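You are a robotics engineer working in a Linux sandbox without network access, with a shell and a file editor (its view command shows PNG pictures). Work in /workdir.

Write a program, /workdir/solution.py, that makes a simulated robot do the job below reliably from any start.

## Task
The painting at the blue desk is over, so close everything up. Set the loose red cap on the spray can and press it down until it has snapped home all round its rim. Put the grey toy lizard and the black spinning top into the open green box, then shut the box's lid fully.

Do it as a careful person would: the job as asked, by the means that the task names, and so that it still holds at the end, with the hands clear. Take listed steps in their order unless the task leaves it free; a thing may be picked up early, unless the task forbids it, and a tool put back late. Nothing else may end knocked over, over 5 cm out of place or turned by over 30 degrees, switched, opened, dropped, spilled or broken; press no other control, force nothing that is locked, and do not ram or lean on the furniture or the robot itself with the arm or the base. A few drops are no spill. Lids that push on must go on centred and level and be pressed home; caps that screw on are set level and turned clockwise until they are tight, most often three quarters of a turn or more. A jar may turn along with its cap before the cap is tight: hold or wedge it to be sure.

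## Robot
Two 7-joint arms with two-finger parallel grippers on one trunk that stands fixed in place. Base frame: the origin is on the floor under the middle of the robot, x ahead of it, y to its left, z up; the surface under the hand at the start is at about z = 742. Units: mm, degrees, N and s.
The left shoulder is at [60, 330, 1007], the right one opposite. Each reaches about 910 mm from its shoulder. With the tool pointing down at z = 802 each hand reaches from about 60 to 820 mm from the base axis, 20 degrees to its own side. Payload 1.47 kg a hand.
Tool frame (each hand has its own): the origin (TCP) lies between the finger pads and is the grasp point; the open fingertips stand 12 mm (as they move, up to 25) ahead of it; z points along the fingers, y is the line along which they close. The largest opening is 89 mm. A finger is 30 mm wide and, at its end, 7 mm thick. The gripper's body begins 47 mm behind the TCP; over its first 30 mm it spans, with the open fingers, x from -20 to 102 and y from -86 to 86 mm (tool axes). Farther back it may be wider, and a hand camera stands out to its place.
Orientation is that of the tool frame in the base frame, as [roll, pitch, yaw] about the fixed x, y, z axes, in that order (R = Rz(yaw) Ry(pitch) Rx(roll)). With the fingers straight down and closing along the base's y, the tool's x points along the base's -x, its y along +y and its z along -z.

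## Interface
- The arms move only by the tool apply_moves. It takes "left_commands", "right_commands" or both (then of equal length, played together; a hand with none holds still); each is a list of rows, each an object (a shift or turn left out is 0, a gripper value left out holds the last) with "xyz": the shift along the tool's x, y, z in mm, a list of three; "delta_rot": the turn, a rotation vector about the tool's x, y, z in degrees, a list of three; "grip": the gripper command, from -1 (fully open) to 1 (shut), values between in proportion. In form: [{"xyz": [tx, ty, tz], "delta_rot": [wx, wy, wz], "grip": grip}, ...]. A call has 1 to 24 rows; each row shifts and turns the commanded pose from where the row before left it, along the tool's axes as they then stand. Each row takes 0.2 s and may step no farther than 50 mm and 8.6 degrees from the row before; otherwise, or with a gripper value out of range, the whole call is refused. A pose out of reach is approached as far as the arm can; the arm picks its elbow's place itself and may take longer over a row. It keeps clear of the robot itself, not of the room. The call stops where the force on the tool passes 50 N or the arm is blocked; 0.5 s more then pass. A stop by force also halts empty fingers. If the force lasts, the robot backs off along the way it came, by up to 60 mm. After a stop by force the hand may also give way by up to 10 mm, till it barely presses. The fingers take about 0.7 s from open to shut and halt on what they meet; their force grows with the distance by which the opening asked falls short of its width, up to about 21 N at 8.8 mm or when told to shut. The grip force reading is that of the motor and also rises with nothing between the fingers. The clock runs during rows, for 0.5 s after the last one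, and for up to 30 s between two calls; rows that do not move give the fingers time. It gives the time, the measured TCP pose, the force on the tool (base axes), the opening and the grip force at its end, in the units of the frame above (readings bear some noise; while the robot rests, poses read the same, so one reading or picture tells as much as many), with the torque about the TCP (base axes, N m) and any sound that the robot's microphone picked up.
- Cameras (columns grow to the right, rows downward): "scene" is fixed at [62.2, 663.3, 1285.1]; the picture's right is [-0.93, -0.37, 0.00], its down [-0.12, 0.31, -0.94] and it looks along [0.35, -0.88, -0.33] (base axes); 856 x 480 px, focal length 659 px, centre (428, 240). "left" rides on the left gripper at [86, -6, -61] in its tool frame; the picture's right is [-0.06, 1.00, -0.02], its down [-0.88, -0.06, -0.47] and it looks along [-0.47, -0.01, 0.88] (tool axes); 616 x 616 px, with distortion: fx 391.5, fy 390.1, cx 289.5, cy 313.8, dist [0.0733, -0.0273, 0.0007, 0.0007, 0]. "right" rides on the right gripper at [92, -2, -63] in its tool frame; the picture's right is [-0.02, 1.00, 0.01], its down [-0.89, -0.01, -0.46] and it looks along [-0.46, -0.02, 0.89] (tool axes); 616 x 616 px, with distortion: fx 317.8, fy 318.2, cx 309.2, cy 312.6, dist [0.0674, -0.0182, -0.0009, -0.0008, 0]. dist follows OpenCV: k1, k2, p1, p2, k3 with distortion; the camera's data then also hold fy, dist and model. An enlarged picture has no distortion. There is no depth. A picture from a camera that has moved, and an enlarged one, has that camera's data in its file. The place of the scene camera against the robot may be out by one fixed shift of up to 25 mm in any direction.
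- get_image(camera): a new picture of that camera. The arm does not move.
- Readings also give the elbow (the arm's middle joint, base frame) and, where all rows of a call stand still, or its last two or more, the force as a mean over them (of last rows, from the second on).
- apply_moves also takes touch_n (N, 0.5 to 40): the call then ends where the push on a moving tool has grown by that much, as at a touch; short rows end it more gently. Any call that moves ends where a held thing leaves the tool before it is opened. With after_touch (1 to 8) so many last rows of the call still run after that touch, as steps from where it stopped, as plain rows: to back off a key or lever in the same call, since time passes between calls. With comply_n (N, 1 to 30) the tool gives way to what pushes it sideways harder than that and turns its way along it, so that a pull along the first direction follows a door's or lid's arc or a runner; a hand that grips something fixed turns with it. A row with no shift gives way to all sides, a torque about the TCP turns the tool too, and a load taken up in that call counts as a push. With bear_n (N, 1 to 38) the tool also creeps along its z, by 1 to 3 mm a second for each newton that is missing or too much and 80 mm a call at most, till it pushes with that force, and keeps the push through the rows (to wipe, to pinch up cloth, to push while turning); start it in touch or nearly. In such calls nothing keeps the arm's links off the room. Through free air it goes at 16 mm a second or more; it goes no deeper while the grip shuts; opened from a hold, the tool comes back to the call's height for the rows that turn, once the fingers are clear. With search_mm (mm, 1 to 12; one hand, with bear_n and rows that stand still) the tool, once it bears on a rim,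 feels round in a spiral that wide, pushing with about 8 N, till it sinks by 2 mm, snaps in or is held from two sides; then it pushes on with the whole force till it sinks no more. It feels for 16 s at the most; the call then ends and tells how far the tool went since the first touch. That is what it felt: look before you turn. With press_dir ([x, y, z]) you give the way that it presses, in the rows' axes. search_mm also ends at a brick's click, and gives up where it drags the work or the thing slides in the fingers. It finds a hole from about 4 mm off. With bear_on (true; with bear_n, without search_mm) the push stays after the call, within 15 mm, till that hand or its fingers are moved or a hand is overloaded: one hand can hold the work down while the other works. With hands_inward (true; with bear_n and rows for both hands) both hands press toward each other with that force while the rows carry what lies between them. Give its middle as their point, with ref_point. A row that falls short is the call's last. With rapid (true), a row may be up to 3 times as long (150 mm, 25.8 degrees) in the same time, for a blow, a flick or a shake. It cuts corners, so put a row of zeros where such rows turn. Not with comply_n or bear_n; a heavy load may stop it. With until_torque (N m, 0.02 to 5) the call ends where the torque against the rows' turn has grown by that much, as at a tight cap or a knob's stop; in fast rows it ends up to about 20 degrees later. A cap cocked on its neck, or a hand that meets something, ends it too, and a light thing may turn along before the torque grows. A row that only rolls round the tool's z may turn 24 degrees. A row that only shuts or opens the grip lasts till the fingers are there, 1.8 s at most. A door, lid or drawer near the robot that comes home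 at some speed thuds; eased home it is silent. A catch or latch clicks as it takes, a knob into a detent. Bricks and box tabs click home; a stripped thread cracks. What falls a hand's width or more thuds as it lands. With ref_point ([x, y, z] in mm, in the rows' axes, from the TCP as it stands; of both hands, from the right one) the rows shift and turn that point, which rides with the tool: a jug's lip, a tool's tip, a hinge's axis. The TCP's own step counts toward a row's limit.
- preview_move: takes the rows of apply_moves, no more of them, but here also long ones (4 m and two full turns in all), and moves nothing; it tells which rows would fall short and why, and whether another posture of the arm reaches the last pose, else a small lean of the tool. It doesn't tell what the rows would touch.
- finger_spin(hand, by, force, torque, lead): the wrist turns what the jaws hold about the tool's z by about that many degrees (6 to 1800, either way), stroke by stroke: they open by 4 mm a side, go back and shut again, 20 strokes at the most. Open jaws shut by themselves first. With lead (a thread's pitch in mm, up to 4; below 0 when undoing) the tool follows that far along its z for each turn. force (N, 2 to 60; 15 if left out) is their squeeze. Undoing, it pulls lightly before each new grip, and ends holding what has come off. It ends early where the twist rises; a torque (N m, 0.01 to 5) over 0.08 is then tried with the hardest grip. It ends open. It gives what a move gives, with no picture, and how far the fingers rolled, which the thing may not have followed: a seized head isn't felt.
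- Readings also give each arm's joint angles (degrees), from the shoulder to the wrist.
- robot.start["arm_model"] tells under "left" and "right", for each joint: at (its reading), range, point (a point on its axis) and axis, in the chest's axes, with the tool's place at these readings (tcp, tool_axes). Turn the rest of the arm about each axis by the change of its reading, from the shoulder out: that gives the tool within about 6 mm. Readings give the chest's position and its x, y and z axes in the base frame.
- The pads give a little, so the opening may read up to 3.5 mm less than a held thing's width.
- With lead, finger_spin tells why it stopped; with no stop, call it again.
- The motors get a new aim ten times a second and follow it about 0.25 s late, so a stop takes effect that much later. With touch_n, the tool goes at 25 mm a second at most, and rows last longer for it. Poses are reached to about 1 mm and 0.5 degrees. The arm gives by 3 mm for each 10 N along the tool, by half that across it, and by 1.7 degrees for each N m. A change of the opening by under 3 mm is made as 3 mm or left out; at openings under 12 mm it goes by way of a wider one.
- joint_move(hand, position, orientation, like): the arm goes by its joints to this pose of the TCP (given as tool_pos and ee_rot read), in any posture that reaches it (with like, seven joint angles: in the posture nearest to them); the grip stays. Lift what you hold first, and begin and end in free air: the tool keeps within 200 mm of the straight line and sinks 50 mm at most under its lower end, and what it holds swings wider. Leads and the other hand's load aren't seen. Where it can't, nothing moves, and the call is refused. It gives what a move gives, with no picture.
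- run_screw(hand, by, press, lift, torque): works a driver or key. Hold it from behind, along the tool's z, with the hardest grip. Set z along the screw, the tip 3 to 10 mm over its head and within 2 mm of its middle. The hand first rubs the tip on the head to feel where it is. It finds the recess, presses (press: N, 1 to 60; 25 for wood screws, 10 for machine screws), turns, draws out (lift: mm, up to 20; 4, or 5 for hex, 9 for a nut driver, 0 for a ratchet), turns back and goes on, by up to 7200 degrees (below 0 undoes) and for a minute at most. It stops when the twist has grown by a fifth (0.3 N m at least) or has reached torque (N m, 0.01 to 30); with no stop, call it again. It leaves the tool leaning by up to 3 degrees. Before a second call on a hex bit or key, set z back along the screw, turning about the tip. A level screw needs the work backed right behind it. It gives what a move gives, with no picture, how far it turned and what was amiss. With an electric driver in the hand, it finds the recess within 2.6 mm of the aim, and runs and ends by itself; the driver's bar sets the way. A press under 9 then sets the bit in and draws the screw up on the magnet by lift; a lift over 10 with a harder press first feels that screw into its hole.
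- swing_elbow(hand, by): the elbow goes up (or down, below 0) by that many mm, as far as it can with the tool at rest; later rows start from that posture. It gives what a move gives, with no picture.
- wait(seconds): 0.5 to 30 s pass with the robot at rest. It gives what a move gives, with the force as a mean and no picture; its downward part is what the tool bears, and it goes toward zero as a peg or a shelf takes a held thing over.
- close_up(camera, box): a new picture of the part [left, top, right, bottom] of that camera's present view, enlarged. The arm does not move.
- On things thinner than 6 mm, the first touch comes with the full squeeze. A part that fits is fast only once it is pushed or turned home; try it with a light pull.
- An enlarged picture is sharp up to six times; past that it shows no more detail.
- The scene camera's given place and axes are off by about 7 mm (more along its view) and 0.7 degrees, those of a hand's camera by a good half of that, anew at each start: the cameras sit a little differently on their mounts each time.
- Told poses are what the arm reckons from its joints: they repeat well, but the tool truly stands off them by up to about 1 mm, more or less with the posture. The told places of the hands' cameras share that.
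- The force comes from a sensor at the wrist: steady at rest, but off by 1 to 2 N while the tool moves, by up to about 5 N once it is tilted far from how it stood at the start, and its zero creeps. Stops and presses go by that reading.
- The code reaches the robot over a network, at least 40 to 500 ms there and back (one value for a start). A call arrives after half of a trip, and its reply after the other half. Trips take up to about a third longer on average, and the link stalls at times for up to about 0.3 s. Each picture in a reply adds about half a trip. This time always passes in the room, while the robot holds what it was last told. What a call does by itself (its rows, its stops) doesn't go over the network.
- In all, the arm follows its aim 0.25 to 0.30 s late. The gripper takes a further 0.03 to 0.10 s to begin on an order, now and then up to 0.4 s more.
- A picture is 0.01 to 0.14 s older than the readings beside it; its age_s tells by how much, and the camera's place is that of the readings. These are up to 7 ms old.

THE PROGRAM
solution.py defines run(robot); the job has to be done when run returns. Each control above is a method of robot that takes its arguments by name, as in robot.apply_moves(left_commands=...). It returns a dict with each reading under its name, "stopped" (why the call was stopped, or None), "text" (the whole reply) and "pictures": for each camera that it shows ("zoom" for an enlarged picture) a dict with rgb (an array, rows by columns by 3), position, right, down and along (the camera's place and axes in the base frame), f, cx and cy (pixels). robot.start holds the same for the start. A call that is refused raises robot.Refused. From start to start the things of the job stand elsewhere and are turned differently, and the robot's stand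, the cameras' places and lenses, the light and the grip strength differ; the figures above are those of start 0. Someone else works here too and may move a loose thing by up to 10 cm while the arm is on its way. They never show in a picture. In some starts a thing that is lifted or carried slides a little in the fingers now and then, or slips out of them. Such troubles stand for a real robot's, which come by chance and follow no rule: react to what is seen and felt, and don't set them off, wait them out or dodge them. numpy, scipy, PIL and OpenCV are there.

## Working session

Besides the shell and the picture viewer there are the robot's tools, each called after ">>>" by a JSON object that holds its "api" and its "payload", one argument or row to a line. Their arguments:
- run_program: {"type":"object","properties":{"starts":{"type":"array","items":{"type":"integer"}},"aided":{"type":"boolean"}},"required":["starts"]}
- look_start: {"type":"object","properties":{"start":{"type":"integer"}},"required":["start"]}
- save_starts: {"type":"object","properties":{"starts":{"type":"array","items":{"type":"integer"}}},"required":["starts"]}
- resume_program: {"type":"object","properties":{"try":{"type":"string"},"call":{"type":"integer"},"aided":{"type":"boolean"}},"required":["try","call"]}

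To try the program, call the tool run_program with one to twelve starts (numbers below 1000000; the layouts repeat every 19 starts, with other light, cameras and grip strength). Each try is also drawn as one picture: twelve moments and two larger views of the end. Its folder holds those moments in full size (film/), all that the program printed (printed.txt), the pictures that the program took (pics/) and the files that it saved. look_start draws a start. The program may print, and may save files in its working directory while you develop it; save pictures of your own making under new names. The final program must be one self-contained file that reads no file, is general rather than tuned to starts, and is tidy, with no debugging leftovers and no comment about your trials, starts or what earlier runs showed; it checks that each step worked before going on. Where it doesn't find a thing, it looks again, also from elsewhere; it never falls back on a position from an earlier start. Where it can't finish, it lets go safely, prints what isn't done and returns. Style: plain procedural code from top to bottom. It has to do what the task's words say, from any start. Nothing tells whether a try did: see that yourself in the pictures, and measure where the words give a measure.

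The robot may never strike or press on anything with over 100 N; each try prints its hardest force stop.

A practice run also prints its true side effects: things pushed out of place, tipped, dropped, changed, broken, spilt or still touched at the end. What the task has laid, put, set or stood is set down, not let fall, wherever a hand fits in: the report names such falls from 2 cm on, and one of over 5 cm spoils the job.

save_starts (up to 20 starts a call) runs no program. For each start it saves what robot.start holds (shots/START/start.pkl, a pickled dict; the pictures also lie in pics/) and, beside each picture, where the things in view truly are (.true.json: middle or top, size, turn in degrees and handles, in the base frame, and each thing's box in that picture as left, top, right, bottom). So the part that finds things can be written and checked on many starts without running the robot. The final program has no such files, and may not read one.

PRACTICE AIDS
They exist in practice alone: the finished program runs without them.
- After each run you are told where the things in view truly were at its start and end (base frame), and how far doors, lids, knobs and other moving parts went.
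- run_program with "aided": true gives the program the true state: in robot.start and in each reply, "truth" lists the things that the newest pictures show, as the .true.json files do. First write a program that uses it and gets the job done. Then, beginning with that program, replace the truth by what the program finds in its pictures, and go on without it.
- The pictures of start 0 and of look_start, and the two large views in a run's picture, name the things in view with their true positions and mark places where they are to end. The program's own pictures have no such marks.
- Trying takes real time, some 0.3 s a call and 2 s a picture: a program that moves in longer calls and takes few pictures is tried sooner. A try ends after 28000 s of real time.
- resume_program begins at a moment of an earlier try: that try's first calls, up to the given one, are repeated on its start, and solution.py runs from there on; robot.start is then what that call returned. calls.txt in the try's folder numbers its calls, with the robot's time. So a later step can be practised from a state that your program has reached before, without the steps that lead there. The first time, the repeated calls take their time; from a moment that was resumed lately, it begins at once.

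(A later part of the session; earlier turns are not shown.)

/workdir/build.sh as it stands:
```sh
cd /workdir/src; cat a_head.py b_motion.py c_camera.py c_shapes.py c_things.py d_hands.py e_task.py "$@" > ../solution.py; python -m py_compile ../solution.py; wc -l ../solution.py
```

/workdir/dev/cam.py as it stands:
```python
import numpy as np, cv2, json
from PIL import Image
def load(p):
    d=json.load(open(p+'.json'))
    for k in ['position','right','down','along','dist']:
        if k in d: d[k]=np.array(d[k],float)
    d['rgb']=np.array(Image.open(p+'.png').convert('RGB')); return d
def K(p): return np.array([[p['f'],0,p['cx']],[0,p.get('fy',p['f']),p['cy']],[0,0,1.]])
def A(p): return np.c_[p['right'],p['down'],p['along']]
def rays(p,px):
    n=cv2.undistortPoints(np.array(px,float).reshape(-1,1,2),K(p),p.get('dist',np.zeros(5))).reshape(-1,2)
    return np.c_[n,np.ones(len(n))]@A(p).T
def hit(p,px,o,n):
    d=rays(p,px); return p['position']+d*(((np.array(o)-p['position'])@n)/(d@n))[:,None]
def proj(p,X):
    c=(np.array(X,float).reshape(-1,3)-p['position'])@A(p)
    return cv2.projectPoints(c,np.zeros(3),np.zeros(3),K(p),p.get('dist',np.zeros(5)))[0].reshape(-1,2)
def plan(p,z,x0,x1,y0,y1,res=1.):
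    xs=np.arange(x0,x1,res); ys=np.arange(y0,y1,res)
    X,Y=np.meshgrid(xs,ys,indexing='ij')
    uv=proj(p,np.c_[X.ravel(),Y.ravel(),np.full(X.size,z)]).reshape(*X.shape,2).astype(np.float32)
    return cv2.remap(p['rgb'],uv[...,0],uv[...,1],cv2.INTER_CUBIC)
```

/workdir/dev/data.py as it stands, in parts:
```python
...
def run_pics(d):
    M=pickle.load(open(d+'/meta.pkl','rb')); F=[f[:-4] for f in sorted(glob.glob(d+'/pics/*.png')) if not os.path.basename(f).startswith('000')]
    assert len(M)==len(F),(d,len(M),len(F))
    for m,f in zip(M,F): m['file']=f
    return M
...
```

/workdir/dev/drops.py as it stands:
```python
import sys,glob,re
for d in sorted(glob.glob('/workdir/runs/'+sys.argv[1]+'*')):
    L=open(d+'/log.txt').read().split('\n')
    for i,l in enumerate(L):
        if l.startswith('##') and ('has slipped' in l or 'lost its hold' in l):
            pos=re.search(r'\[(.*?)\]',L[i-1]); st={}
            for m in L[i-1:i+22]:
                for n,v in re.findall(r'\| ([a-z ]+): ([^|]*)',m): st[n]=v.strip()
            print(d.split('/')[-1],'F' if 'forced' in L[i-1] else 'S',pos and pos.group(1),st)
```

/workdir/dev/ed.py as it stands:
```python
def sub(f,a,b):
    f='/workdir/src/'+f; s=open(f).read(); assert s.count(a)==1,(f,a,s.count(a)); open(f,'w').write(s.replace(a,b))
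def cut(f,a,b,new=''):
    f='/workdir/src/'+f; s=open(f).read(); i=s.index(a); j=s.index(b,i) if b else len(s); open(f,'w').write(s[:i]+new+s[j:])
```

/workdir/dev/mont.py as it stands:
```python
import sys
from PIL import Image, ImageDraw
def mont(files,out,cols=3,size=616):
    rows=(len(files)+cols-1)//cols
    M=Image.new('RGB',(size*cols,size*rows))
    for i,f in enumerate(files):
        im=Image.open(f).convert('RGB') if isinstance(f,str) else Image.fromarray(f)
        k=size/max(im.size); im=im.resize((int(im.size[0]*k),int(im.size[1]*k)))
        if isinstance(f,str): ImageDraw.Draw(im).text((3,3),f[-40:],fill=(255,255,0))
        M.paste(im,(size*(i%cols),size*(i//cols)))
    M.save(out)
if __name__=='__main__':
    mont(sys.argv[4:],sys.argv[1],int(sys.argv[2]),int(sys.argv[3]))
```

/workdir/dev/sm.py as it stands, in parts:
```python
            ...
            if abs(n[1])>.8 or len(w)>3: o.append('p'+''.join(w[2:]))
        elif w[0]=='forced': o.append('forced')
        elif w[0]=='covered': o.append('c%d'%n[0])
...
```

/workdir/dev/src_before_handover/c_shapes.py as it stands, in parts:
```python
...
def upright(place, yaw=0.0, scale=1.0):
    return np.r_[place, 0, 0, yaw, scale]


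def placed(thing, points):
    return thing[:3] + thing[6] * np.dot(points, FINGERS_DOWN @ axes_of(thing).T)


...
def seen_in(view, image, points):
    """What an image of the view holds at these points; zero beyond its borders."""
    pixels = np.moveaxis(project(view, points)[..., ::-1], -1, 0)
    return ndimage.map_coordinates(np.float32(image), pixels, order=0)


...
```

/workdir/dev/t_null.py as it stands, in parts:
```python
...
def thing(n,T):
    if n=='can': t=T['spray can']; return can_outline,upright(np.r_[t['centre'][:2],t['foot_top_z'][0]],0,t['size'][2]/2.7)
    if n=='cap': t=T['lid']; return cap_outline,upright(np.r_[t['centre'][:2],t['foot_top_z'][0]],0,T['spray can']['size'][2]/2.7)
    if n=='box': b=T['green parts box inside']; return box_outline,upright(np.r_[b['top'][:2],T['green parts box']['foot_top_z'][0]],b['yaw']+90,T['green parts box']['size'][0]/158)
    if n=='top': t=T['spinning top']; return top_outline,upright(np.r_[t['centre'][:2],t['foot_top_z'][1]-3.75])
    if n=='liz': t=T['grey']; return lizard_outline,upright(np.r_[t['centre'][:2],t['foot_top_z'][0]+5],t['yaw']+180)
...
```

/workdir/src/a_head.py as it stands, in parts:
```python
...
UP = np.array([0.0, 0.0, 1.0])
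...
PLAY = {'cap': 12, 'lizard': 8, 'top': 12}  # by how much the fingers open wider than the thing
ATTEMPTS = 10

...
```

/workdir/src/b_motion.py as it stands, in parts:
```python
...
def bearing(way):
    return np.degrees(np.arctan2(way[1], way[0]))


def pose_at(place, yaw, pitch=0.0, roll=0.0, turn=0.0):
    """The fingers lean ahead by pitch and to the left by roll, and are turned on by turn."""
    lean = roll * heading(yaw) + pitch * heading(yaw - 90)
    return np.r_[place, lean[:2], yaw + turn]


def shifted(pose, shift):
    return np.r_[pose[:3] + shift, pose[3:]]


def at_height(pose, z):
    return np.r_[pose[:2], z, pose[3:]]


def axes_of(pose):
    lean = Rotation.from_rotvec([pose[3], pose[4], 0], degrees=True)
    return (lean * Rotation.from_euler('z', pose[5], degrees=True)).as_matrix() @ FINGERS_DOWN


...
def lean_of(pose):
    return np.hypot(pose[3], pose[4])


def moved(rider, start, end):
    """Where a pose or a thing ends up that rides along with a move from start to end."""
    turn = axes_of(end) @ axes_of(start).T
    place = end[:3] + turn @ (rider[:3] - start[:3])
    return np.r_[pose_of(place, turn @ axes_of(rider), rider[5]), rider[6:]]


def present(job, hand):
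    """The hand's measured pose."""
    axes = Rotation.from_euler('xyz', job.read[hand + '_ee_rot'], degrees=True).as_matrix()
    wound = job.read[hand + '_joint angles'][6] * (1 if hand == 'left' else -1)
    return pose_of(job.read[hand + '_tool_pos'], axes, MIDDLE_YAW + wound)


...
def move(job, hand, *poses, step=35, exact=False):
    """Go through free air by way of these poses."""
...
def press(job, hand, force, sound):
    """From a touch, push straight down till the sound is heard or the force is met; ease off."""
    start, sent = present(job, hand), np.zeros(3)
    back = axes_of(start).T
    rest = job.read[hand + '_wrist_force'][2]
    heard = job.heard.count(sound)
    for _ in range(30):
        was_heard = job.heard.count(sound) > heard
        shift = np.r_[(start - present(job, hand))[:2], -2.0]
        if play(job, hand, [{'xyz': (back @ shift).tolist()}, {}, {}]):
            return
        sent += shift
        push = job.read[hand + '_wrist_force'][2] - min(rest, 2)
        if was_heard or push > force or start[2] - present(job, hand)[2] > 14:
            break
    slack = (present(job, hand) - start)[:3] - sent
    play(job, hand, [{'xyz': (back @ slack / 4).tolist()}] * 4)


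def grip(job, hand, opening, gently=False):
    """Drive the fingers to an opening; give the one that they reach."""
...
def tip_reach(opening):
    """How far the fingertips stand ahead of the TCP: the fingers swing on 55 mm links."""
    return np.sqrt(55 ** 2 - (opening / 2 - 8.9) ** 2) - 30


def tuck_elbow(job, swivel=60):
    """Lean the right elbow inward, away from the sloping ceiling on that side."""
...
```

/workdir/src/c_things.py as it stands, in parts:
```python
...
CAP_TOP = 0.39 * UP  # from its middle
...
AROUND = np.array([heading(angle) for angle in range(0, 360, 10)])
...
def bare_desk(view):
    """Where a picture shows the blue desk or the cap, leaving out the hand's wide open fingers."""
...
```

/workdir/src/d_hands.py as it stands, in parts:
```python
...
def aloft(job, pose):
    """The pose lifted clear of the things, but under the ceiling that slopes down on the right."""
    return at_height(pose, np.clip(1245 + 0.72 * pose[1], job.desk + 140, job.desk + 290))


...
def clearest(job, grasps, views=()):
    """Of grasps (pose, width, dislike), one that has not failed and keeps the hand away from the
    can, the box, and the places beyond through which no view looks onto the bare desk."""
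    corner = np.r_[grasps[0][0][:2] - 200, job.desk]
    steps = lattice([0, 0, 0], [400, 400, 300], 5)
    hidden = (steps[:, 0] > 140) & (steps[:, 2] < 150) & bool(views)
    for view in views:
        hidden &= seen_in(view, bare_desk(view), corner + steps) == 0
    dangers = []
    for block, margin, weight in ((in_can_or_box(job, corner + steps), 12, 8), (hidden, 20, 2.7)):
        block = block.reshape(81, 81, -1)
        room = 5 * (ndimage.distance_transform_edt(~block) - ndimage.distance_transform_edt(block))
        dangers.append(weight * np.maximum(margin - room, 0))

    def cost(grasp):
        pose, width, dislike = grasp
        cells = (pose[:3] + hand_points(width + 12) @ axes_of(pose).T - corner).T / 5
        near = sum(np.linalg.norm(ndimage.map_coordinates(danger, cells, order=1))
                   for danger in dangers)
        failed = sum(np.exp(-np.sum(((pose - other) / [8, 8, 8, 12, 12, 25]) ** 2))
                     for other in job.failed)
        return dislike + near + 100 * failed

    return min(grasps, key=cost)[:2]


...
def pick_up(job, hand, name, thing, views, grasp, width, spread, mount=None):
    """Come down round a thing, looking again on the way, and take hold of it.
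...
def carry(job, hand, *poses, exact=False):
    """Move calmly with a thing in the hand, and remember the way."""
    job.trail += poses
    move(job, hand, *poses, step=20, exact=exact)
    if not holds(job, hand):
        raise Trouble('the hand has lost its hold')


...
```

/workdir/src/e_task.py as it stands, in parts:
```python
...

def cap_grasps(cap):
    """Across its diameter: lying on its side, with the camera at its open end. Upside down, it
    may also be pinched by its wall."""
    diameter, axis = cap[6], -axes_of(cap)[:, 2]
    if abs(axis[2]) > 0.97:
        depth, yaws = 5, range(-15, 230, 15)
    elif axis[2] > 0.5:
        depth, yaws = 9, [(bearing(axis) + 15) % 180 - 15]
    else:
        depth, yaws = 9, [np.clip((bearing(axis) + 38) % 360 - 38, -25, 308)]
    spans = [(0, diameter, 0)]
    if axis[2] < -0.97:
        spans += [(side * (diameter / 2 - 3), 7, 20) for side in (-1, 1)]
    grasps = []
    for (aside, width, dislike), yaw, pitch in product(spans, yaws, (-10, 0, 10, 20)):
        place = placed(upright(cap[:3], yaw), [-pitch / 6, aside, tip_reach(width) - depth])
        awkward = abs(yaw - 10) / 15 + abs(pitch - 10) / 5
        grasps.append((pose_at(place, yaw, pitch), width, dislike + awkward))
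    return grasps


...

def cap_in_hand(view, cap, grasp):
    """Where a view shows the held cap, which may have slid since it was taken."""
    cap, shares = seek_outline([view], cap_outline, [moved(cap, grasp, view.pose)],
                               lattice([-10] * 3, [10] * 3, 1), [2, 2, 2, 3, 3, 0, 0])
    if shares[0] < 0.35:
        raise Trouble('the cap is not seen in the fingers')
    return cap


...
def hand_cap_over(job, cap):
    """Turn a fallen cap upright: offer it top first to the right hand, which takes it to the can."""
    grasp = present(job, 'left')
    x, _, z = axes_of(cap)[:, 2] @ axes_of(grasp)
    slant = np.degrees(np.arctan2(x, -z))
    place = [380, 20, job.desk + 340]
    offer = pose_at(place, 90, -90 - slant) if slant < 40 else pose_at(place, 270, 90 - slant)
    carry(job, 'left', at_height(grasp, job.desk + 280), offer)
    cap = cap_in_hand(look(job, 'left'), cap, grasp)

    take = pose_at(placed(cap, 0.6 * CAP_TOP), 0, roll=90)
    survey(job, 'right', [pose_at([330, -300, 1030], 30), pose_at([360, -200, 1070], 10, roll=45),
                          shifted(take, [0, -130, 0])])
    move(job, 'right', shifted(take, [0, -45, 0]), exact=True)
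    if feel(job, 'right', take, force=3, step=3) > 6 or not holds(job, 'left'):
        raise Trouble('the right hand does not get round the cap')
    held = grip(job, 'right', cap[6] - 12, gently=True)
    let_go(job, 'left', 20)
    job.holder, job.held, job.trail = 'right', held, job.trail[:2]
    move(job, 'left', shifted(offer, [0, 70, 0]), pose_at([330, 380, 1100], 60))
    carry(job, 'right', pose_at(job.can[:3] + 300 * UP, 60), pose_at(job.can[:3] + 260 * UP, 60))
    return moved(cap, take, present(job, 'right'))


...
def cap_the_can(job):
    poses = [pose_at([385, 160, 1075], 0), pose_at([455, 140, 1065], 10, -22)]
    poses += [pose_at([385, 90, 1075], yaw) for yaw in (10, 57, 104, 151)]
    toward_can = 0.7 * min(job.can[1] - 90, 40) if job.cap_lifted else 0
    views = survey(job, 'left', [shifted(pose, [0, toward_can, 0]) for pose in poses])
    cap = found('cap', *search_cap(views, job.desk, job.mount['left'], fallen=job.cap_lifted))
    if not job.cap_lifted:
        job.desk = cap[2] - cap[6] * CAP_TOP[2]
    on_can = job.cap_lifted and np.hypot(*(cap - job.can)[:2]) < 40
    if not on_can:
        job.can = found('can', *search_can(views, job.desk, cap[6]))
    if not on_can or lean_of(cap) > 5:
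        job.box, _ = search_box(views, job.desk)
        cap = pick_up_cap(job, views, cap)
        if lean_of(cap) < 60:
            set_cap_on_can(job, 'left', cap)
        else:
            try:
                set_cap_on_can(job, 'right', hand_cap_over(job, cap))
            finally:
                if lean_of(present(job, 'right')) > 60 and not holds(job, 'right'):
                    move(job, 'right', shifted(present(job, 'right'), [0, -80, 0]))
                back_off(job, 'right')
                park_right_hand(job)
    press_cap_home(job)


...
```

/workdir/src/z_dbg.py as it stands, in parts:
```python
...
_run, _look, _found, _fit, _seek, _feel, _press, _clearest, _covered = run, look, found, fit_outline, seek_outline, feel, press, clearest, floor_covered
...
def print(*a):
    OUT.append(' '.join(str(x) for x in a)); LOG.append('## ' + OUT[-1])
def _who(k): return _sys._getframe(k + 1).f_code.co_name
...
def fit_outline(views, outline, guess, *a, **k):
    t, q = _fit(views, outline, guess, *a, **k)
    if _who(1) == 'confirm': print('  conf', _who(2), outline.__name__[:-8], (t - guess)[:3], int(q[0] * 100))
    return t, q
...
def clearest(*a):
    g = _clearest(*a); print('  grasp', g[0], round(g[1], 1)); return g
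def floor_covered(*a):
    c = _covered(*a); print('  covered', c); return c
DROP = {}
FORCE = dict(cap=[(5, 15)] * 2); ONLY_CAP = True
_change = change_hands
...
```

```bash
cd /workdir/dev && export OMP_NUM_THREADS=1 && cat > e1.py <<'EOF'
from ed import *
cut('e_task.py','def cap_grasps','def cap_in_hand','''def slant_of(cap, grasp):
    """Where the cap's open end points: at 0 toward the wrist, at 90 toward the camera."""
    x, _, z = axes_of(cap)[:, 2] @ axes_of(grasp)
    return np.degrees(np.arctan2(x, -z))


def cap_grasps(cap):
    """Across its diameter or, upside down, by its wall. A toppled cap's top has to stay free."""
    diameter, axis = cap[6], -axes_of(cap)[:, 2]
    depth, yaws = 5, range(-15, 230, 15)
    if abs(axis[2]) < 0.97:
        depth, yaws = 9, np.clip((bearing(axis) + np.array([38, 218])) % 360 - 38, -25, 308)
    spans = [(0, diameter, 0)]
    if axis[2] < -0.97:
        spans += [(side * (diameter / 2 - 3), 7, 20) for side in (-1, 1)]
    grasps = []
    for (aside, width, dislike), yaw, pitch in product(spans, yaws, range(-30, 31, 10)):
        place = placed(upright(cap[:3], yaw), [-pitch / 6, aside, tip_reach(width) - depth])
        pose = pose_at(place, yaw, pitch)
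        if lean_of(cap) < TOPPLED or -75 < slant_of(cap, pose) < 105:
            grasps.append((pose, width, dislike + abs(yaw - 10) / 15 + (pitch - 7) ** 2 / 60))
    return grasps


def pick_up_cap(job, views, cap):
    """Take the cap and begin to lift it, drawing it away from whatever stands close to it."""
    grasp, width = clearest(job, cap_grasps(cap), views)
    if job.cap_lifted:
        cap = pick_up(job, 'left', 'cap', cap, views, grasp, width, [2, 2, 2, 3, 3, 0, 1])
    else:
        cap = pick_up(job, 'left', 'cap', cap, views, grasp, width, [2, 2, 2, 0, 0, 0, 2],
                      job.mount['left'])
        job.cap_lifted, job.desk = True, cap[2] - cap[6] * CAP_TOP[2]
        job.can, _ = fit_outline(views, can_outline, at_height(job.can, job.desk),
                                 [3, 3, 1, 0, 0, 0, 1])
    grasp = present(job, 'left')
    away = -1.5 * AROUND[hidden(views, cap[:3] + 0.9 * cap[6] * AROUND)].sum(0)
    lifts = [(shifted(grasp, share * away + 60 * UP), width, -15 * share) for share in (0, 0.5, 1)]
    carry(job, 'left', clearest(job, lifts)[0])
    return moved(cap, grasp, present(job, 'left'))


''')
sub('e_task.py','''    x, _, z = axes_of(cap)[:, 2] @ axes_of(grasp)
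    slant = np.degrees(np.arctan2(x, -z))
    place = [380, 20, job.desk + 340]
''','''    slant, place = slant_of(cap, grasp), [380, 20, job.desk + 340]
''')
sub('e_task.py','''    move(job, 'right', shifted(take, [0, -45, 0]), exact=True)
''','''    grip(job, 'right', cap[6] + PLAY['cap'])
    move(job, 'right', shifted(take, [0, -45, 0]), exact=True)
''')
sub('e_task.py','''job.trail[:2]
''','''job.trail[:3]
''')
sub('e_task.py','''    carry(job, 'right', pose_at(job.can[:3] + 300 * UP, 60), pose_at(job.can[:3] + 260 * UP, 60))
''','''    carry(job, 'right', pose_at(job.can[:3] + 300 * UP, 60))
    tuck_elbow(job, 35)
''')
sub('e_task.py','lean_of(cap) < 60','lean_of(cap) < TOPPLED')
sub('a_head.py','ATTEMPTS = 10','TOPPLED = 60  # a cap that leans more than this is turned upright with both hands\nATTEMPTS = 10')
sub('b_motion.py','slack = (present(job, hand) - start)[:3] - sent','slack = np.clip((present(job, hand) - start)[:3] - sent, -12, 12)')
sub('d_hands.py','''    return at_height(pose, np.clip(1245 + 0.72 * pose[1], job.desk + 140, job.desk + 290))
''','''    clear = np.clip(1245 + 0.72 * pose[1], job.desk + 140, job.desk + 290)
    return at_height(pose, max(pose[2], clear))
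''')
sub('d_hands.py','''    hidden = (steps[:, 0] > 140) & (steps[:, 2] < 150) & bool(views)
    for view in views:
        hidden &= seen_in(view, bare_desk(view), corner + steps) == 0
''','''    unseen = hidden(views, corner + steps) & (steps[:, 0] > 140) & (steps[:, 2] < 150) & bool(views)
''')
sub('d_hands.py','(hidden, 20, 2.7)','(unseen, 20, 2.7)')
sub('c_things.py','def floor_covered','''def hidden(views, points):
    """The points that things may fill, as no view looks through them onto the bare desk."""
    return np.all([seen_in(view, bare_desk(view), points) == 0 for view in views], 0)


def floor_covered''')
sub('d_hands.py','''    can, the box, and the places beyond through which no view looks onto the bare desk."""''','''    can and the box and, given views, from whatever else stands beside or beyond the thing."""''')
sub('z_dbg.py','''    g = _clearest(*a); print('  grasp', g[0], round(g[1], 1)); return g''','''    g = _clearest(*a)
    if len(a[1]) == 3 and _who(1) == 'pick_up_cap' and a[1][0][2] == 0: print('  lift', (g[0] - a[1][0][0])[:2], (a[1][2][0] - a[1][0][0])[:2])
    else: print('  grasp', g[0], round(g[1], 1))
    return g''')
s=open('sm.py').read().replace("        elif w[0]=='forced'","        elif w[0]=='lift': o.append('L(%d,%d/%d,%d)'%tuple(n) if any(n) else 'L')\n        elif w[0]=='forced'"); open('sm.py','w').write(s)
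EOF
python e1.py; bash ../build.sh z_dbg.py; python t_clear.py
```

```text
1174 ../solution.py
(14, 30, 30, 12) (7, 0, 0, 14) (12, -15, 10, 10) (13, 15, 10, 17) (15, 15, 10, 25) (8, 15, 0, 12) (9, 15, 10, 12) (17, -15, 30, 12) (18, 15, 10, 18) (0, -15, 30, 11) (1, 15, 20, 29) (2, 105, 10, 21) (3, 30, 0, 12) (4, 15, 10, 20) (5, 0, 20, 20) 
0 15 chosen free 1.0 >5 1.0 any free 1.0 [] pinch 0.0
1 60 chosen free 0.85 >5 0.82 any free 0.95 [1 0 0 4 0 1] pinch 0.0
2 60 chosen free 0.97 >5 0.93 any free 0.98 [0 0 0 1] pinch 0.52
```

```bash
cd /workdir/dev && python - <<'EOF'
from ed import *
sub('z_dbg.py',"FORCE = dict(cap=[(5, 15)] * 2); ONLY_CAP = True","FORCE = dict(cap=[(3, 12)] * 2); ONLY_CAP = True")
EOF
bash ../build.sh z_dbg.py
```

```text
1174 ../solution.py
```

>>> {"api": "run_program", "payload": {
  "starts": [26,27,28,30,32,33],
  "aided": true
}}

```text
start 26: the program ran to its end; ended at 329 s after 207 calls; force stops 0; side effects: none; picture: runs/024_start26/film.png
truly, at the start (base frame, mm): spray can middle [330.0, 59.0, 833.0], turned -126.0 degrees; toy lizard middle [673.0, -389.0, 744.0], turned -82.0 degrees; green parts box inside top [375.0, -120.0, 742.0], turned -86.0 degrees; spinning top middle [670.0, -246.0, 765.0], turned 36.0 degrees; green parts box lid middle [425.0, -117.0, 914.0], turned to 112.0 degrees (shut 0.0, open 112.0); spool feeder lid middle [638.0, 55.0, 931.0], turned to -0.0 degrees (shut 0.0, open 72.0); filament spool middle [648.0, 100.0, 862.0], turned 2.0 degrees; filament spool middle [651.0, 12.0, 862.0], turned 2.0 degrees; filament spool middle [644.0, 188.0, 862.0], turned -179.0 degrees; filament spool middle [654.0, -76.0, 862.0], turned 2.0 degrees; spool feeder middle [637.0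, 47.0, 803.0], turned -88.0 degrees; lid middle [402.0, 131.0, 766.0], turned -147.0 degrees; gantry lead middle [462.0, 292.0, 819.0]; spool feeder dry button middle [502.0, -147.0, 774.0], slid to -0.0 (shut 0.0, open 3.0); green parts box middle [372.0, -120.0, 798.0], turned -86.0 degrees; feeder lead middle [679.0, 302.0, 763.0]
truly, at the end (base frame, mm): spray can middle [331.0, 58.0, 833.0], turned -127.0 degrees; toy lizard middle [673.0, -389.0, 744.0], turned -82.0 degrees; green parts box inside top [375.0, -120.0, 742.0], turned -86.0 degrees; spinning top middle [670.0, -246.0, 765.0], turned 36.0 degrees; green parts box lid middle [425.0, -117.0, 914.0], turned to 112.0 degrees (shut 0.0, open 112.0); lid middle [331.0, 58.0, 921.0], turned 141.0 degrees; model tower middle [558.0, -459.0, 772.0], turned -88.0 degrees; green parts box middle [372.0, -120.0, 798.0], turned -86.0 degrees; spool feeder lid middle [638.0, 55.0, 931.0], turned to -0.0 degrees (shut 0.0, open 72.0); model tower middle [564.0, -558.0, 772.0], turned -8.0 degrees; toy lizard middle [595.0, -384.0, 744.0], turned -28.0 degrees; black tray middle [581.0, -508.0, 763.0], turned -88.0 degrees; gantry lead middle [462.0, 292.0, 819.0]; model tree middle [602.0, -507.0, 776.0], turned -48.0 degrees; spool feeder dry button middle [502.0, -147.0, 774.0], slid to -0.0 (shut 0.0, open 3.0); filament spool middle [648.0, 100.0, 862.0], turned 2.0 degrees
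truly, parts that move: green parts box lid turns from 0 (shut) to 112 (open) degrees: 112 at the start, 112 to 112 on the way, 112 at the end; spool feeder lid turns from 0 (shut) to 72 (open) degrees: -0 at the start, -0 to -0 on the way, -0 at the end; spool feeder dry button slides from 0 (shut) to 3 (open) mm: -0 at the start, -0 to -0 on the way, -0 at the end; open printer preheat button slides from 0 (shut) to 3 (open) mm: -0 at the start, -0 to -0 on the way, -0 at the end; open printer power switch turns from 0 (shut) to 50 (open) degrees: 50 at the start, 50 to 50 on the way, 50 at the end; open printer stop button slides from 0 (shut) to 3 (open) mm: -0 at the start, -0 to -0 on the way, -0 at the end; open printer start button slides from 0 (shut) to 3 (open) mm: -0 at the start, -0 to -0 on the way, -0 at the end; open printer next file button slides from 0 (shut) to 3 (open) mm: -0 at the start, -0 to -0 on the way, -0 at the end

start 27: the program ran to its end; ended at 416 s after 223 calls; force stops 0; side effects: feeder lid was changed; picture: runs/024_start27/film.png
truly, at the start (base frame, mm): spray can middle [303.0, 176.0, 835.0], turned -156.0 degrees; toy lizard middle [676.0, -391.0, 749.0], turned -78.0 degrees; green parts box inside top [376.0, -120.0, 747.0], turned -98.0 degrees; spinning top middle [625.0, -255.0, 770.0], turned -106.0 degrees; green parts box lid middle [417.0, -126.0, 915.0], turned to 103.1 degrees (shut 0.0, open 112.0); spool feeder lid middle [637.0, 57.0, 936.0], turned to -0.0 degrees (shut 0.0, open 72.0); lid middle [389.0, 127.0, 770.0], turned -132.0 degrees; gantry lead middle [469.0, 288.0, 823.0]; filament spool middle [653.0, -74.0, 866.0], turned 2.0 degrees; filament spool middle [647.0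, 102.0, 866.0], turned 2.0 degrees; filament spool middle [643.0, 190.0, 866.0], turned -179.0 degrees; filament spool middle [650.0, 14.0, 866.0], turned 2.0 degrees; spool feeder dry button middle [500.0, -145.0, 778.0], slid to -0.0 (shut 0.0, open 3.0); open printer preheat button middle [337.0, 310.0, 769.0], slid to -0.0 (shut 0.0, open 3.0); green parts box middle [374.0, -120.0, 802.0], turned -98.0 degrees; nozzle tray middle [636.0, -287.0, 757.0], turned -76.0 degrees
truly, at the end (base frame, mm): spray can middle [305.0, 175.0, 835.0], turned -155.0 degrees; toy lizard middle [676.0, -391.0, 749.0], turned -78.0 degrees; spinning top middle [625.0, -255.0, 770.0], turned -106.0 degrees; green parts box lid middle [417.0, -126.0, 915.0], turned to 103.1 degrees (shut 0.0, open 112.0); lid middle [305.0, 175.0, 920.0], turned 91.0 degrees; gantry lead middle [469.0, 288.0, 823.0]; model tower middle [556.0, -460.0, 776.0], turned -88.0 degrees; open printer preheat button middle [337.0, 310.0, 769.0], slid to -0.0 (shut 0.0, open 3.0); open printer stop button middle [336.0, 338.0, 769.0], slid to -0.0 (shut 0.0, open 3.0); open printer start button middle [335.0, 366.0, 769.0], slid to -0.0 (shut 0.0, open 3.0); green parts box middle [374.0, -120.0, 802.0], turned -98.0 degrees; toy lizard middle [593.0, -382.0, 749.0], turned -28.0 degrees; black tray middle [579.0, -506.0, 768.0], turned -88.0 degrees; model tree middle [600.0, -505.0, 780.0], turned -48.0 degrees; open printer next file button middle [334.0, 394.0, 769.0], slid to -0.0 (shut 0.0, open 3.0); spool feeder dry button middle [500.0, -145.0, 778.0], slid to -0.0 (shut 0.0, open 3.0)
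truly, parts that move: green parts box lid turns from 0 (shut) to 112 (open) degrees: 103.1 at the start, 103.1 to 103.1 on the way, 103.1 at the end; spool feeder lid turns from 0 (shut) to 72 (open) degrees: -0 at the start, -0 to 11.8 on the way, 11.8 at the end; spool feeder dry button slides from 0 (shut) to 3 (open) mm: -0 at the start, -0 to -0 on the way, -0 at the end; open printer preheat button slides from 0 (shut) to 3 (open) mm: -0 at the start, -0 to -0 on the way, -0 at the end; open printer stop button slides from 0 (shut) to 3 (open) mm: -0 at the start, -0 to -0 on the way, -0 at the end; open printer start button slides from 0 (shut) to 3 (open) mm: -0 at the start, -0 to -0 on the way, -0 at the end; open printer gantry slides from -112 (shut) to 100 (open) mm: -0 at the start, -0 to -0 on the way, -0 at the end; open printer next file button slides from 0 (shut) to 3 (open) mm: -0 at the start, -0 to -0 on the way, -0 at the end

start 28: the program ran to its end; ended at 506 s after 247 calls; force stops 0; side effects: none; picture: runs/024_start28/film.png
truly, at the start (base frame, mm): spray can middle [339.0, 30.0, 829.0], turned 138.0 degrees; toy lizard middle [673.0, -386.0, 750.0], turned -81.0 degrees; green parts box inside top [364.0, -114.0, 749.0], turned -90.0 degrees; spinning top middle [665.0, -260.0, 771.0], turned -109.0 degrees; green parts box lid middle [409.0, -113.0, 927.0], turned to 103.1 degrees (shut 0.0, open 112.0); spool feeder lid middle [632.0, 59.0, 937.0], turned to -0.0 degrees (shut 0.0, open 72.0); green parts box middle [362.0, -114.0, 807.0], turned -90.0 degrees; filament spool middle [641.0, 105.0, 868.0], turned 4.0 degrees; filament spool middle [646.0, 17.0, 868.0], turned 4.0 degrees; lid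 middle [420.0, 137.0, 769.0], turned -93.0 degrees; filament spool middle [635.0, 193.0, 868.0], turned -177.0 degrees; gantry lead middle [454.0, 289.0, 825.0]; filament spool middle [652.0, -71.0, 868.0], turned 4.0 degrees; spool feeder dry button middle [501.0, -146.0, 780.0], slid to -0.0 (shut 0.0, open 3.0)
truly, at the end (base frame, mm): spray can middle [339.0, 30.0, 829.0], turned 138.0 degrees; toy lizard middle [673.0, -386.0, 750.0], turned -81.0 degrees; spinning top middle [665.0, -260.0, 771.0], turned -109.0 degrees; green parts box lid middle [399.0, -113.0, 925.0], turned to 95.4 degrees (shut 0.0, open 112.0); spool feeder lid middle [632.0, 59.0, 937.0], turned to -0.0 degrees (shut 0.0, open 72.0); filament spool middle [652.0, -71.0, 868.0], turned 4.0 degrees; lid middle [459.0, -57.0, 775.0], turned -156.0 degrees; filament spool middle [646.0, 17.0, 868.0], turned 4.0 degrees; green parts box middle [359.0, -114.0, 807.0], turned -88.0 degrees; spool feeder dry button middle [501.0, -146.0, 780.0], slid to -0.0 (shut 0.0, open 3.0); filament spool middle [641.0, 105.0, 868.0], turned 4.0 degrees; model tower middle [566.0, -458.0, 778.0], turned -86.0 degrees; spool feeder middle [632.0, 51.0, 809.0], turned -86.0 degrees; model tower middle [575.0, -554.0, 778.0], turned -6.0 degrees; toy lizard middle [602.0, -380.0, 750.0], turned -26.0 degrees; black tray middle [591.0, -505.0, 769.0], turned -86.0 degrees
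truly, parts that move: green parts box lid turns from 0 (shut) to 112 (open) degrees: 103.1 at the start, 95.4 to 103.1 on the way, 95.4 at the end; spool feeder lid turns from 0 (shut) to 72 (open) degrees: -0 at the start, -0 to -0 on the way, -0 at the end; spool feeder dry button slides from 0 (shut) to 3 (open) mm: -0 at the start, -0 to -0 on the way, -0 at the end; open printer preheat button slides from 0 (shut) to 3 (open) mm: -0 at the start, -0 to -0 on the way, -0 at the end

start 30: the program ran to its end; ended at 284 s after 179 calls; force stops 0; side effects: none; picture: runs/024_start30/film.png
truly, at the start (base frame, mm): spray can middle [466.0, -6.0, 825.0], turned -98.0 degrees; toy lizard middle [635.0, -457.0, 748.0], turned -85.0 degrees; green parts box inside top [368.0, -140.0, 746.0], turned -81.0 degrees; spinning top middle [651.0, -319.0, 769.0], turned -177.0 degrees; green parts box lid middle [420.0, -132.0, 926.0], turned to 112.0 degrees (shut 0.0, open 112.0); green parts box middle [365.0, -140.0, 805.0], turned -81.0 degrees; spool feeder lid middle [662.0, -18.0, 935.0], turned to -0.0 degrees (shut 0.0, open 72.0); lid middle [446.0, 84.0, 766.0], turned -145.0 degrees
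truly, at the end (base frame, mm): spray can middle [467.0, -7.0, 825.0], turned -98.0 degrees; toy lizard middle [635.0, -457.0, 748.0], turned -85.0 degrees; green parts box inside top [368.0, -140.0, 746.0], turned -81.0 degrees; spinning top middle [651.0, -319.0, 769.0], turned -177.0 degrees; green parts box lid middle [420.0, -132.0, 926.0], turned to 112.0 degrees (shut 0.0, open 112.0); lid middle [467.0, -7.0, 902.0], turned -157.0 degrees; spool feeder lid middle [662.0, -18.0, 935.0], turned to -0.0 degrees (shut 0.0, open 72.0); filament spool middle [668.0, -62.0, 865.0], turned -6.0 degrees; filament spool middle [678.0, 26.0, 865.0], turned -6.0 degrees; model tower middle [506.0, -514.0, 775.0], turned -96.0 degrees; green parts box middle [365.0, -140.0, 805.0], turned -81.0 degrees; filament spool middle [658.0, -149.0, 865.0], turned -6.0 degrees; filament spool middle [688.0, 113.0, 865.0], turned 173.0 degrees; spool feeder middle [660.0, -26.0, 806.0], turned -96.0 degrees; spool feeder dry button middle [496.0, -196.0, 777.0], slid to -0.0 (shut 0.0, open 3.0); toy lizard middle [553.0, -445.0, 748.0], turned -36.0 degrees
truly, parts that move: green parts box lid turns from 0 (shut) to 112 (open) degrees: 112 at the start, 112 to 112 on the way, 112 at the end; spool feeder lid turns from 0 (shut) to 72 (open) degrees: -0 at the start, -0 to -0 on the way, -0 at the end; open printer preheat button slides from 0 (shut) to 3 (open) mm: -0 at the start, -0 to -0 on the way, -0 at the end; open printer stop button slides from 0 (shut) to 3 (open) mm: -0 at the start, -0 to -0 on the way, -0 at the end; open printer start button slides from 0 (shut) to 3 (open) mm: -0 at the start, -0 to -0 on the way, -0 at the end; spool feeder dry button slides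 from 0 (shut) to 3 (open) mm: -0 at the start, -0 to -0 on the way, -0 at the end

start 32: the program ran to its end; ended at 507 s after 243 calls; force stops 1, the hardest at 52 N; side effects: printer lead was pushed out of place; spray paint/cap was dropped, not set down; picture: runs/024_start32/film.png
truly, at the start (base frame, mm): spray can middle [316.0, 50.0, 831.0], turned -105.0 degrees; toy lizard middle [655.0, -416.0, 742.0], turned -88.0 degrees; green parts box inside top [376.0, -121.0, 740.0], turned -89.0 degrees; spinning top middle [620.0, -268.0, 763.0], turned 30.0 degrees; green parts box lid middle [427.0, -120.0, 911.0], turned to 112.0 degrees (shut 0.0, open 112.0); green parts box middle [373.0, -121.0, 796.0], turned -89.0 degrees; spool feeder lid middle [649.0, 40.0, 929.0], turned to -0.0 degrees (shut 0.0, open 72.0); filament spool middle [657.0, -91.0, 860.0], turned -1.0 degrees; model tower middle [538.0, -468.0, 770.0], turned -91.0 degrees; lid middle [423.0, 153.0, 764.0], turned -56.0 degrees; filament spool middle [661.0, 85.0, 860.0], turned -1.0 degrees; gantry lead middle [493.0, 285.0, 817.0]; toy lizard middle [579.0, -394.0, 742.0], turned -31.0 degrees; nozzle tray middle [627.0, -301.0, 751.0], turned -78.0 degrees; filament spool middle [659.0, -3.0, 860.0], turned -1.0 degrees; filament spool middle [664.0, 173.0, 860.0], turned 178.0 degrees
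truly, at the end (base frame, mm): spray can middle [316.0, 50.0, 831.0], turned -105.0 degrees; toy lizard middle [655.0, -416.0, 742.0], turned -88.0 degrees; spinning top middle [620.0, -268.0, 763.0], turned 30.0 degrees; green parts box lid middle [427.0, -120.0, 911.0], turned to 112.0 degrees (shut 0.0, open 112.0); gantry lead middle [429.0, 230.0, 902.0]; open printer gantry middle [562.0, 438.0, 985.0], slid to -0.3 (shut -112.0, open 100.0); lid middle [440.0, 259.0, 772.0], turned 57.0 degrees; filament tube middle [553.0, 455.0, 1162.0]; model tower middle [538.0, -468.0, 770.0], turned -91.0 degrees; filament spool middle [664.0, 173.0, 860.0], turned 178.0 degrees; open printer middle [534.0, 438.0, 963.0], turned -98.0 degrees; build plate middle [505.0, 473.0, 816.0], turned -98.0 degrees; open printer bed middle [516.0, 472.0, 809.0], slid to -0.0 (shut -70.0, open 100.0); spool feeder lid middle [649.0, 40.0, 929.0], turned to -0.0 degrees (shut 0.0, open 72.0); model tower middle [537.0, -566.0, 770.0], turned -11.0 degrees; black tray middle [557.0, -517.0, 761.0], turned -91.0 degrees
truly, parts that move: green parts box lid turns from 0 (shut) to 112 (open) degrees: 112 at the start, 112 to 112 on the way, 112 at the end; spool feeder lid turns from 0 (shut) to 72 (open) degrees: -0 at the start, -0 to -0 on the way, -0 at the end; open printer preheat button slides from 0 (shut) to 3 (open) mm: -0 at the start, -0 to -0 on the way, -0 at the end; spool feeder dry button slides from 0 (shut) to 3 (open) mm: -0 at the start, -0 to -0 on the way, -0 at the end; open printer stop button slides from 0 (shut) to 3 (open) mm: -0 at the start, -0 to -0 on the way, -0 at the end; open printer bed slides from -70 (shut) to 100 (open) mm: -0 at the start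, -0 to -0 on the way, -0 at the end; open printer power switch turns from 0 (shut) to 50 (open) degrees: 50 at the start, 50 to 50 on the way, 50 at the end; open printer gantry slides from -112 (shut) to 100 (open) mm: -0.3 at the start, -0.3 to -0.3 on the way, -0.3 at the end

start 33: the program ran to its end; ended at 333 s after 209 calls; force stops 0; side effects: none; picture: runs/024_start33/film.png
truly, at the start (base frame, mm): spray can middle [374.0, 219.0, 830.0], turned -70.0 degrees; toy lizard middle [790.0, -313.0, 752.0], turned -64.0 degrees; green parts box inside top [469.0, -55.0, 751.0], turned -78.0 degrees; spinning top middle [759.0, -176.0, 773.0], turned -49.0 degrees; green parts box lid middle [515.0, -45.0, 921.0], turned to 108.4 degrees (shut 0.0, open 112.0); green parts box middle [467.0, -55.0, 806.0], turned -78.0 degrees; spool feeder dry button middle [602.0, -79.0, 782.0], slid to -0.0 (shut 0.0, open 3.0); lid middle [517.0, 198.0, 771.0], turned -56.0 degrees; filament spool middle [750.0, 2.0, 870.0], turned 6.0 degrees; spool feeder lid middle [725.0, 131.0, 939.0], turned to -0.0 degrees (shut 0.0, open 72.0); model tower middle [662.0, -376.0, 780.0], turned -109.0 degrees; gantry lead middle [534.0, 356.0, 827.0]; open printer preheat button middle [409.0, 363.0, 773.0], slid to -0.0 (shut 0.0, open 3.0); toy lizard middle [711.0, -309.0, 752.0], turned -24.0 degrees; nozzle tray middle [754.0, -199.0, 761.0], turned -102.0 degrees; brass nozzle middle [748.0, -225.0, 755.0], turned -92.0 degrees
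truly, at the end (base frame, mm): spray can middle [376.0, 218.0, 830.0], turned -69.0 degrees; toy lizard middle [790.0, -313.0, 752.0], turned -64.0 degrees; spinning top middle [759.0, -176.0, 773.0], turned -49.0 degrees; green parts box lid middle [515.0, -45.0, 921.0], turned to 108.4 degrees (shut 0.0, open 112.0); lid middle [376.0, 218.0, 907.0], turned -58.0 degrees; gantry lead middle [534.0, 356.0, 827.0]; open printer preheat button middle [409.0, 363.0, 773.0], slid to -0.0 (shut 0.0, open 3.0); open printer stop button middle [406.0, 391.0, 773.0], slid to -0.0 (shut 0.0, open 3.0); open printer start button middle [403.0, 419.0, 773.0], slid to -0.0 (shut 0.0, open 3.0); open printer next file button middle [400.0, 447.0, 773.0], slid to -0.0 (shut 0.0, open 3.0); model tower middle [633.0, -466.0, 780.0], turned -29.0 degrees; spool feeder lid middle [725.0, 131.0, 939.0], turned to -0.0 degrees (shut 0.0, open 72.0); green parts box middle [467.0, -55.0, 806.0], turned -78.0 degrees; filament spool middle [723.0, 264.0, 870.0], turned -175.0 degrees; open printer power switch middle [393.0, 519.0, 783.0], turned to 50.0 degrees (shut 0.0, open 50.0); black tray middle [667.0, -428.0, 773.0], turned -109.0 degrees
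truly, parts that move: green parts box lid turns from 0 (shut) to 112 (open) degrees: 108.4 at the start, 108.4 to 108.4 on the way, 108.4 at the end; spool feeder dry button slides from 0 (shut) to 3 (open) mm: -0 at the start, -0 to -0 on the way, -0 at the end; spool feeder lid turns from 0 (shut) to 72 (open) degrees: -0 at the start, -0 to -0 on the way, -0 at the end; open printer preheat button slides from 0 (shut) to 3 (open) mm: -0 at the start, -0 to -0 on the way, -0 at the end; open printer stop button slides from 0 (shut) to 3 (open) mm: -0 at the start, -0 to -0 on the way, -0 at the end; open printer start button slides from 0 (shut) to 3 (open) mm: -0 at the start, -0 to -0 on the way, -0 at the end; open printer next file button slides from 0 (shut) to 3 (open) mm: -0 at the start, -0 to -0 on the way, -0 at the end; open printer power switch turns from 0 (shut) to 50 (open) degrees: 50 at the start, 50 to 50 on the way, 50 at the end
```

```bash
cd /workdir/dev && python sm.py 024; python drops.py 024
```

```text
024_start26 Fcap100 Fcan90 G(400,130 y0 l0 w69) cap100 cap97 cap100 L forced <<SLIP>>
   Fcap98(t89) Fcan82 G(301,195 y49 l20 w69) cap100 cap100 cap93 L(1,0/1,0) held(0.8 -0 -0.2 0.4 -0.5 84) can38 held(-0.1 0.3 -2.7 -0.1 -0.2 94) f10.4 p-6.0snap cap88 h9.2 cap90 <<Done: ca>>
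024_start27 Fcap100 Fcan83 G(388,127 y15 l0 w67) cap100 cap100 cap79 L forced <<SLIP>>
   Fcap100(t180) Fcan86 G(455,34 y-15 l30 w7) f7.3 <<the way down to the cap is blocked>>
   Fcap100(t180) Fcan77 G(449,33 y0 l20 w7) cap97! cap92 cap81 L(-3,3/-3,3) held(-2.4 -0.7 -2.3 5.1 1.1 75) can39 held(1.6 -1.4 -5.1 -1.9 -3.3 90) f10.4 p-2.9snap cap93 h8.9 cap97 <<Done: ca>>
024_start28 Fcap100 Fcan91 G(418,136 y15 l10 w61) cap100 cap100 cap96 L forced <<SLIP>>
   Fcap83(t88) Fcan83 G(460,-59 y294 l20 w61) f39.3 <<the way down to the cap is blocked>>
   Fcap100(t87) Fcan86 G(461,-60 y114 l30 w60) <<the left hand cannot reach [ 462.  -60. 1035.]>>
   Fcap96(t88) Fcan83 G(461,-60 y114 l30 w61) <<the left hand cannot reach [ 461.  -61. 1035.]>>
   Fcap82(t88) Fcan84 G(458,-54 y114 l10 w61) f31.9 <<the way down to the cap is blocked>>
   Fcap92(t88) Fcan86 G(461,-60 y114 l30 w61) <<the left hand cannot reach [ 461.  -61. 1035.]>>
   Fcap91(t88) Fcan88 G(461,-60 y114 l30 w61) <<the left hand cannot reach [ 461.  -61. 1035.]>>
   Fcap98(t87) Fcan87 G(461,-60 y114 l30 w61) <<the left hand cannot reach [ 461.  -60. 1035.]>>
   <<Not done>>
024_start30 Fcap100 Fcan83 G(444,84 y-15 l10 w60) cap100 cap100 cap94 L forced <<SLIP>>
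   Fcap91(t30) G(453,13 y123 l10 w60) cap96 cap89 cap96 L(-4,3/-4,3) forced <<SLIP>>
   Fcap88 cap95 h10.4 p-0.8snap cap95 <<Done: ca>>
024_start32 Fcap100 Fcan91 G(420,152 y15 l10 w69) cap100 cap100 cap98 L forced <<SLIP>>
   Fcap100 Fcan88 G(461,210 y-15 l30 w69) cap95 cap94 cap79 L(-1,1/-1,1) forced <<SLIP>>
   <<stopped in row 4 (left hand): the force on the tool passed its limit at 52 N (the readings>>
   Fcap95(t90) Fcan89 G(448,262 y308 l30 w69) f92.3 <<the way down to the cap is blocked>>
   Fcap94(t91) Fcan89 G(446,262 y308 l20 w68) f59.6 <<the way down to the cap is blocked>>
   <<Not done>>
024_start33 Fcap100 Fcan84 G(512,195 y30 l30 w61) cap100 cap100 cap95 L(-2,0/-2,0) forced <<SLIP>>
   Fcap100 Fcan84 G(470,179 y15 l10 w61) cap100 cap100 cap94 L forced <<SLIP>>
   Fcap100(t34) G(392,207 y-25 l10 w60) cap100 cap98 cap88 L can44! held(-0.2 0.3 1.4 -3.9 -0.4 85) f11.2 p-2.5snap cap100 h8.8 cap100 <<Done: ca>>
024_start26 F 389.3, 119.1, 982.0 {'lid': '300 194 774 t90 y-41'}
024_start27 F 354.6, 146.0, 980.0 {'lid': '452 3 770 t180 y-121'}
024_start28 F 383.7, 91.4, 965.8 {'lid': '459 -57 775 t90 y-156', 'green parts box': '362 -114 807 t0 y-89', 'green parts box lid': '408 -113 927 n102.7'}
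024_start30 F 463.9, -4.5, 962.4 {'lid': '455 12 901 t30 y-156'}
024_start30 F 468.4, -8.7, 957.1 {'lid': '466 -6 904 t0 y-157'}
024_start32 F 394.2, 126.3, 980.0 {'lid': '466 210 764 t0 y-84'}
024_start32 F 462.8, 214.0, 960.5 {'lid': '445 267 772 t90 y49'}
024_start33 F 423.8, 210.2, 966.1 {'lid': '472 179 771 t0 y-50'}
024_start33 F 372.0, 217.7, 965.7 {'lid': '393 207 907 t35 y-59'}
```

```bash
cd /workdir/dev && export OMP_NUM_THREADS=1 && python - <<'EOF'
from data import *
M=run_pics('../runs/024_start27'); last=None
for m in M:
    t=m['truth']['spool feeder lid']
    if t['now']!=last: print(m['call'],m['tag'],t['now']); last=t['now']
print(M[0]['truth']['spool feeder lid'],M[-1]['truth']['spool feeder'],M[-1]['truth']['gantry lead'])
print([(m['call'],m['tag']) for m in M[9:]])
for s in range(19):
    T={}
    for k in (s,s+19,s+38):
        for f in glob.glob(f'../shots/{k}/pics/*.true.json'):
            L=json.load(open(f)); L=L['things'] if isinstance(L,dict) else L
            for t in L: T[t['name']]=t
    if 'gantry lead' in T and 'lid' in T: print(s,T['lid']['centre'][:2],np.subtract(T['gantry lead']['centre'],T['lid']['centre'])[:2],end=' | ')
M=run_pics('../runs/024_start32')
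ims=[cv2.imread(m['file']+'.png') for m in M[9:11]+M[13:14]+M[15:18]]
im=np.vstack([np.hstack(ims[:3]),np.hstack(ims[3:])]); cv2.imwrite('/tmp/a.png',cv2.resize(np.uint8((im/255.)**.65*255),None,fx=.7,fy=.7,interpolation=cv2.INTER_AREA))
EOF
```

```text
5 cap_the_can -0.0
99 cap_the_can 11.8
{'name': 'spool feeder lid', 'centre': [637.0, 57.0, 936.0], 'handles': [[482.0, 51.0, 877.0]], 'moves': 'turns', 'axis': [-0.04, 1.0, 0.0], 'pivot': [776.0, 62.0, 873.0], 'now': -0.0, 'shut_open': [0.0, 72.0]} {'name': 'spool feeder', 'centre': [636.0, 49.0, 807.0], 'size': [392.0, 285.0, 128.0], 'yaw': -88.0, 'tilt': 0, 'foot_top_z': [743.0, 871.0]} {'name': 'gantry lead', 'centre': [469.0, 288.0, 823.0], 'corners': [[559.0, 309.0, 968.0], [474.0, 435.0, 768.0], [414.0, 236.0, 768.0], [424.0, 229.0, 809.0]], 'top_z': 968.0}
[(43, 'cap_the_can'), (46, 'cap_the_can'), (49, 'cap_the_can'), (52, 'cap_the_can'), (55, 'cap_the_can'), (58, 'cap_the_can'), (66, 'cap_the_can'), (69, 'cap_the_can'), (72, 'cap_the_can'), (75, 'cap_the_can'), (78, 'cap_the_can'), (81, 'cap_the_can'), (86, 'pick_up:cap'), (89, 'pick_up:cap'), (94, 'pick_up:cap'), (99, 'cap_the_can'), (103, 'hand_cap_over'), (106, 'hand_cap_over'), (109, 'hand_cap_over'), (121, 'set_cap_on_can:can'), (137, 'press_cap_home:cap'), (223, 'press_cap_home:cap')]
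0 [453.0, 137.0] [ 68. 144.] | 1 [463.0, 42.0] [105. 143.] | 2 [375.0, 170.0] [106. 117.] | 4 [391.0, 81.0] [137. 141.] | 5 [481.0, 130.0] [ 57. 125.] | 6 [420.0, 164.0] [ 61. 127.] | 7 [402.0, 131.0] [ 60. 161.] | 8 [389.0, 127.0] [ 80. 161.] | 9 [420.0, 137.0] [ 34. 152.] | 10 [345.0, 201.0] [ 91. 124.] | 11 [446.0, 84.0] [ 77. 159.] | 12 [474.0, 212.0] [63. 97.] | 13 [423.0, 153.0] [ 70. 132.] | 14 [517.0, 198.0] [ 17. 158.] | 15 [372.0, 201.0] [145.  62.] | 16 [424.0, 156.0] [ 90. 146.] | 17 [403.0, 185.0] [ 45. 115.] | 18 [406.0, 86.0] [ 96. 149.] | 
```

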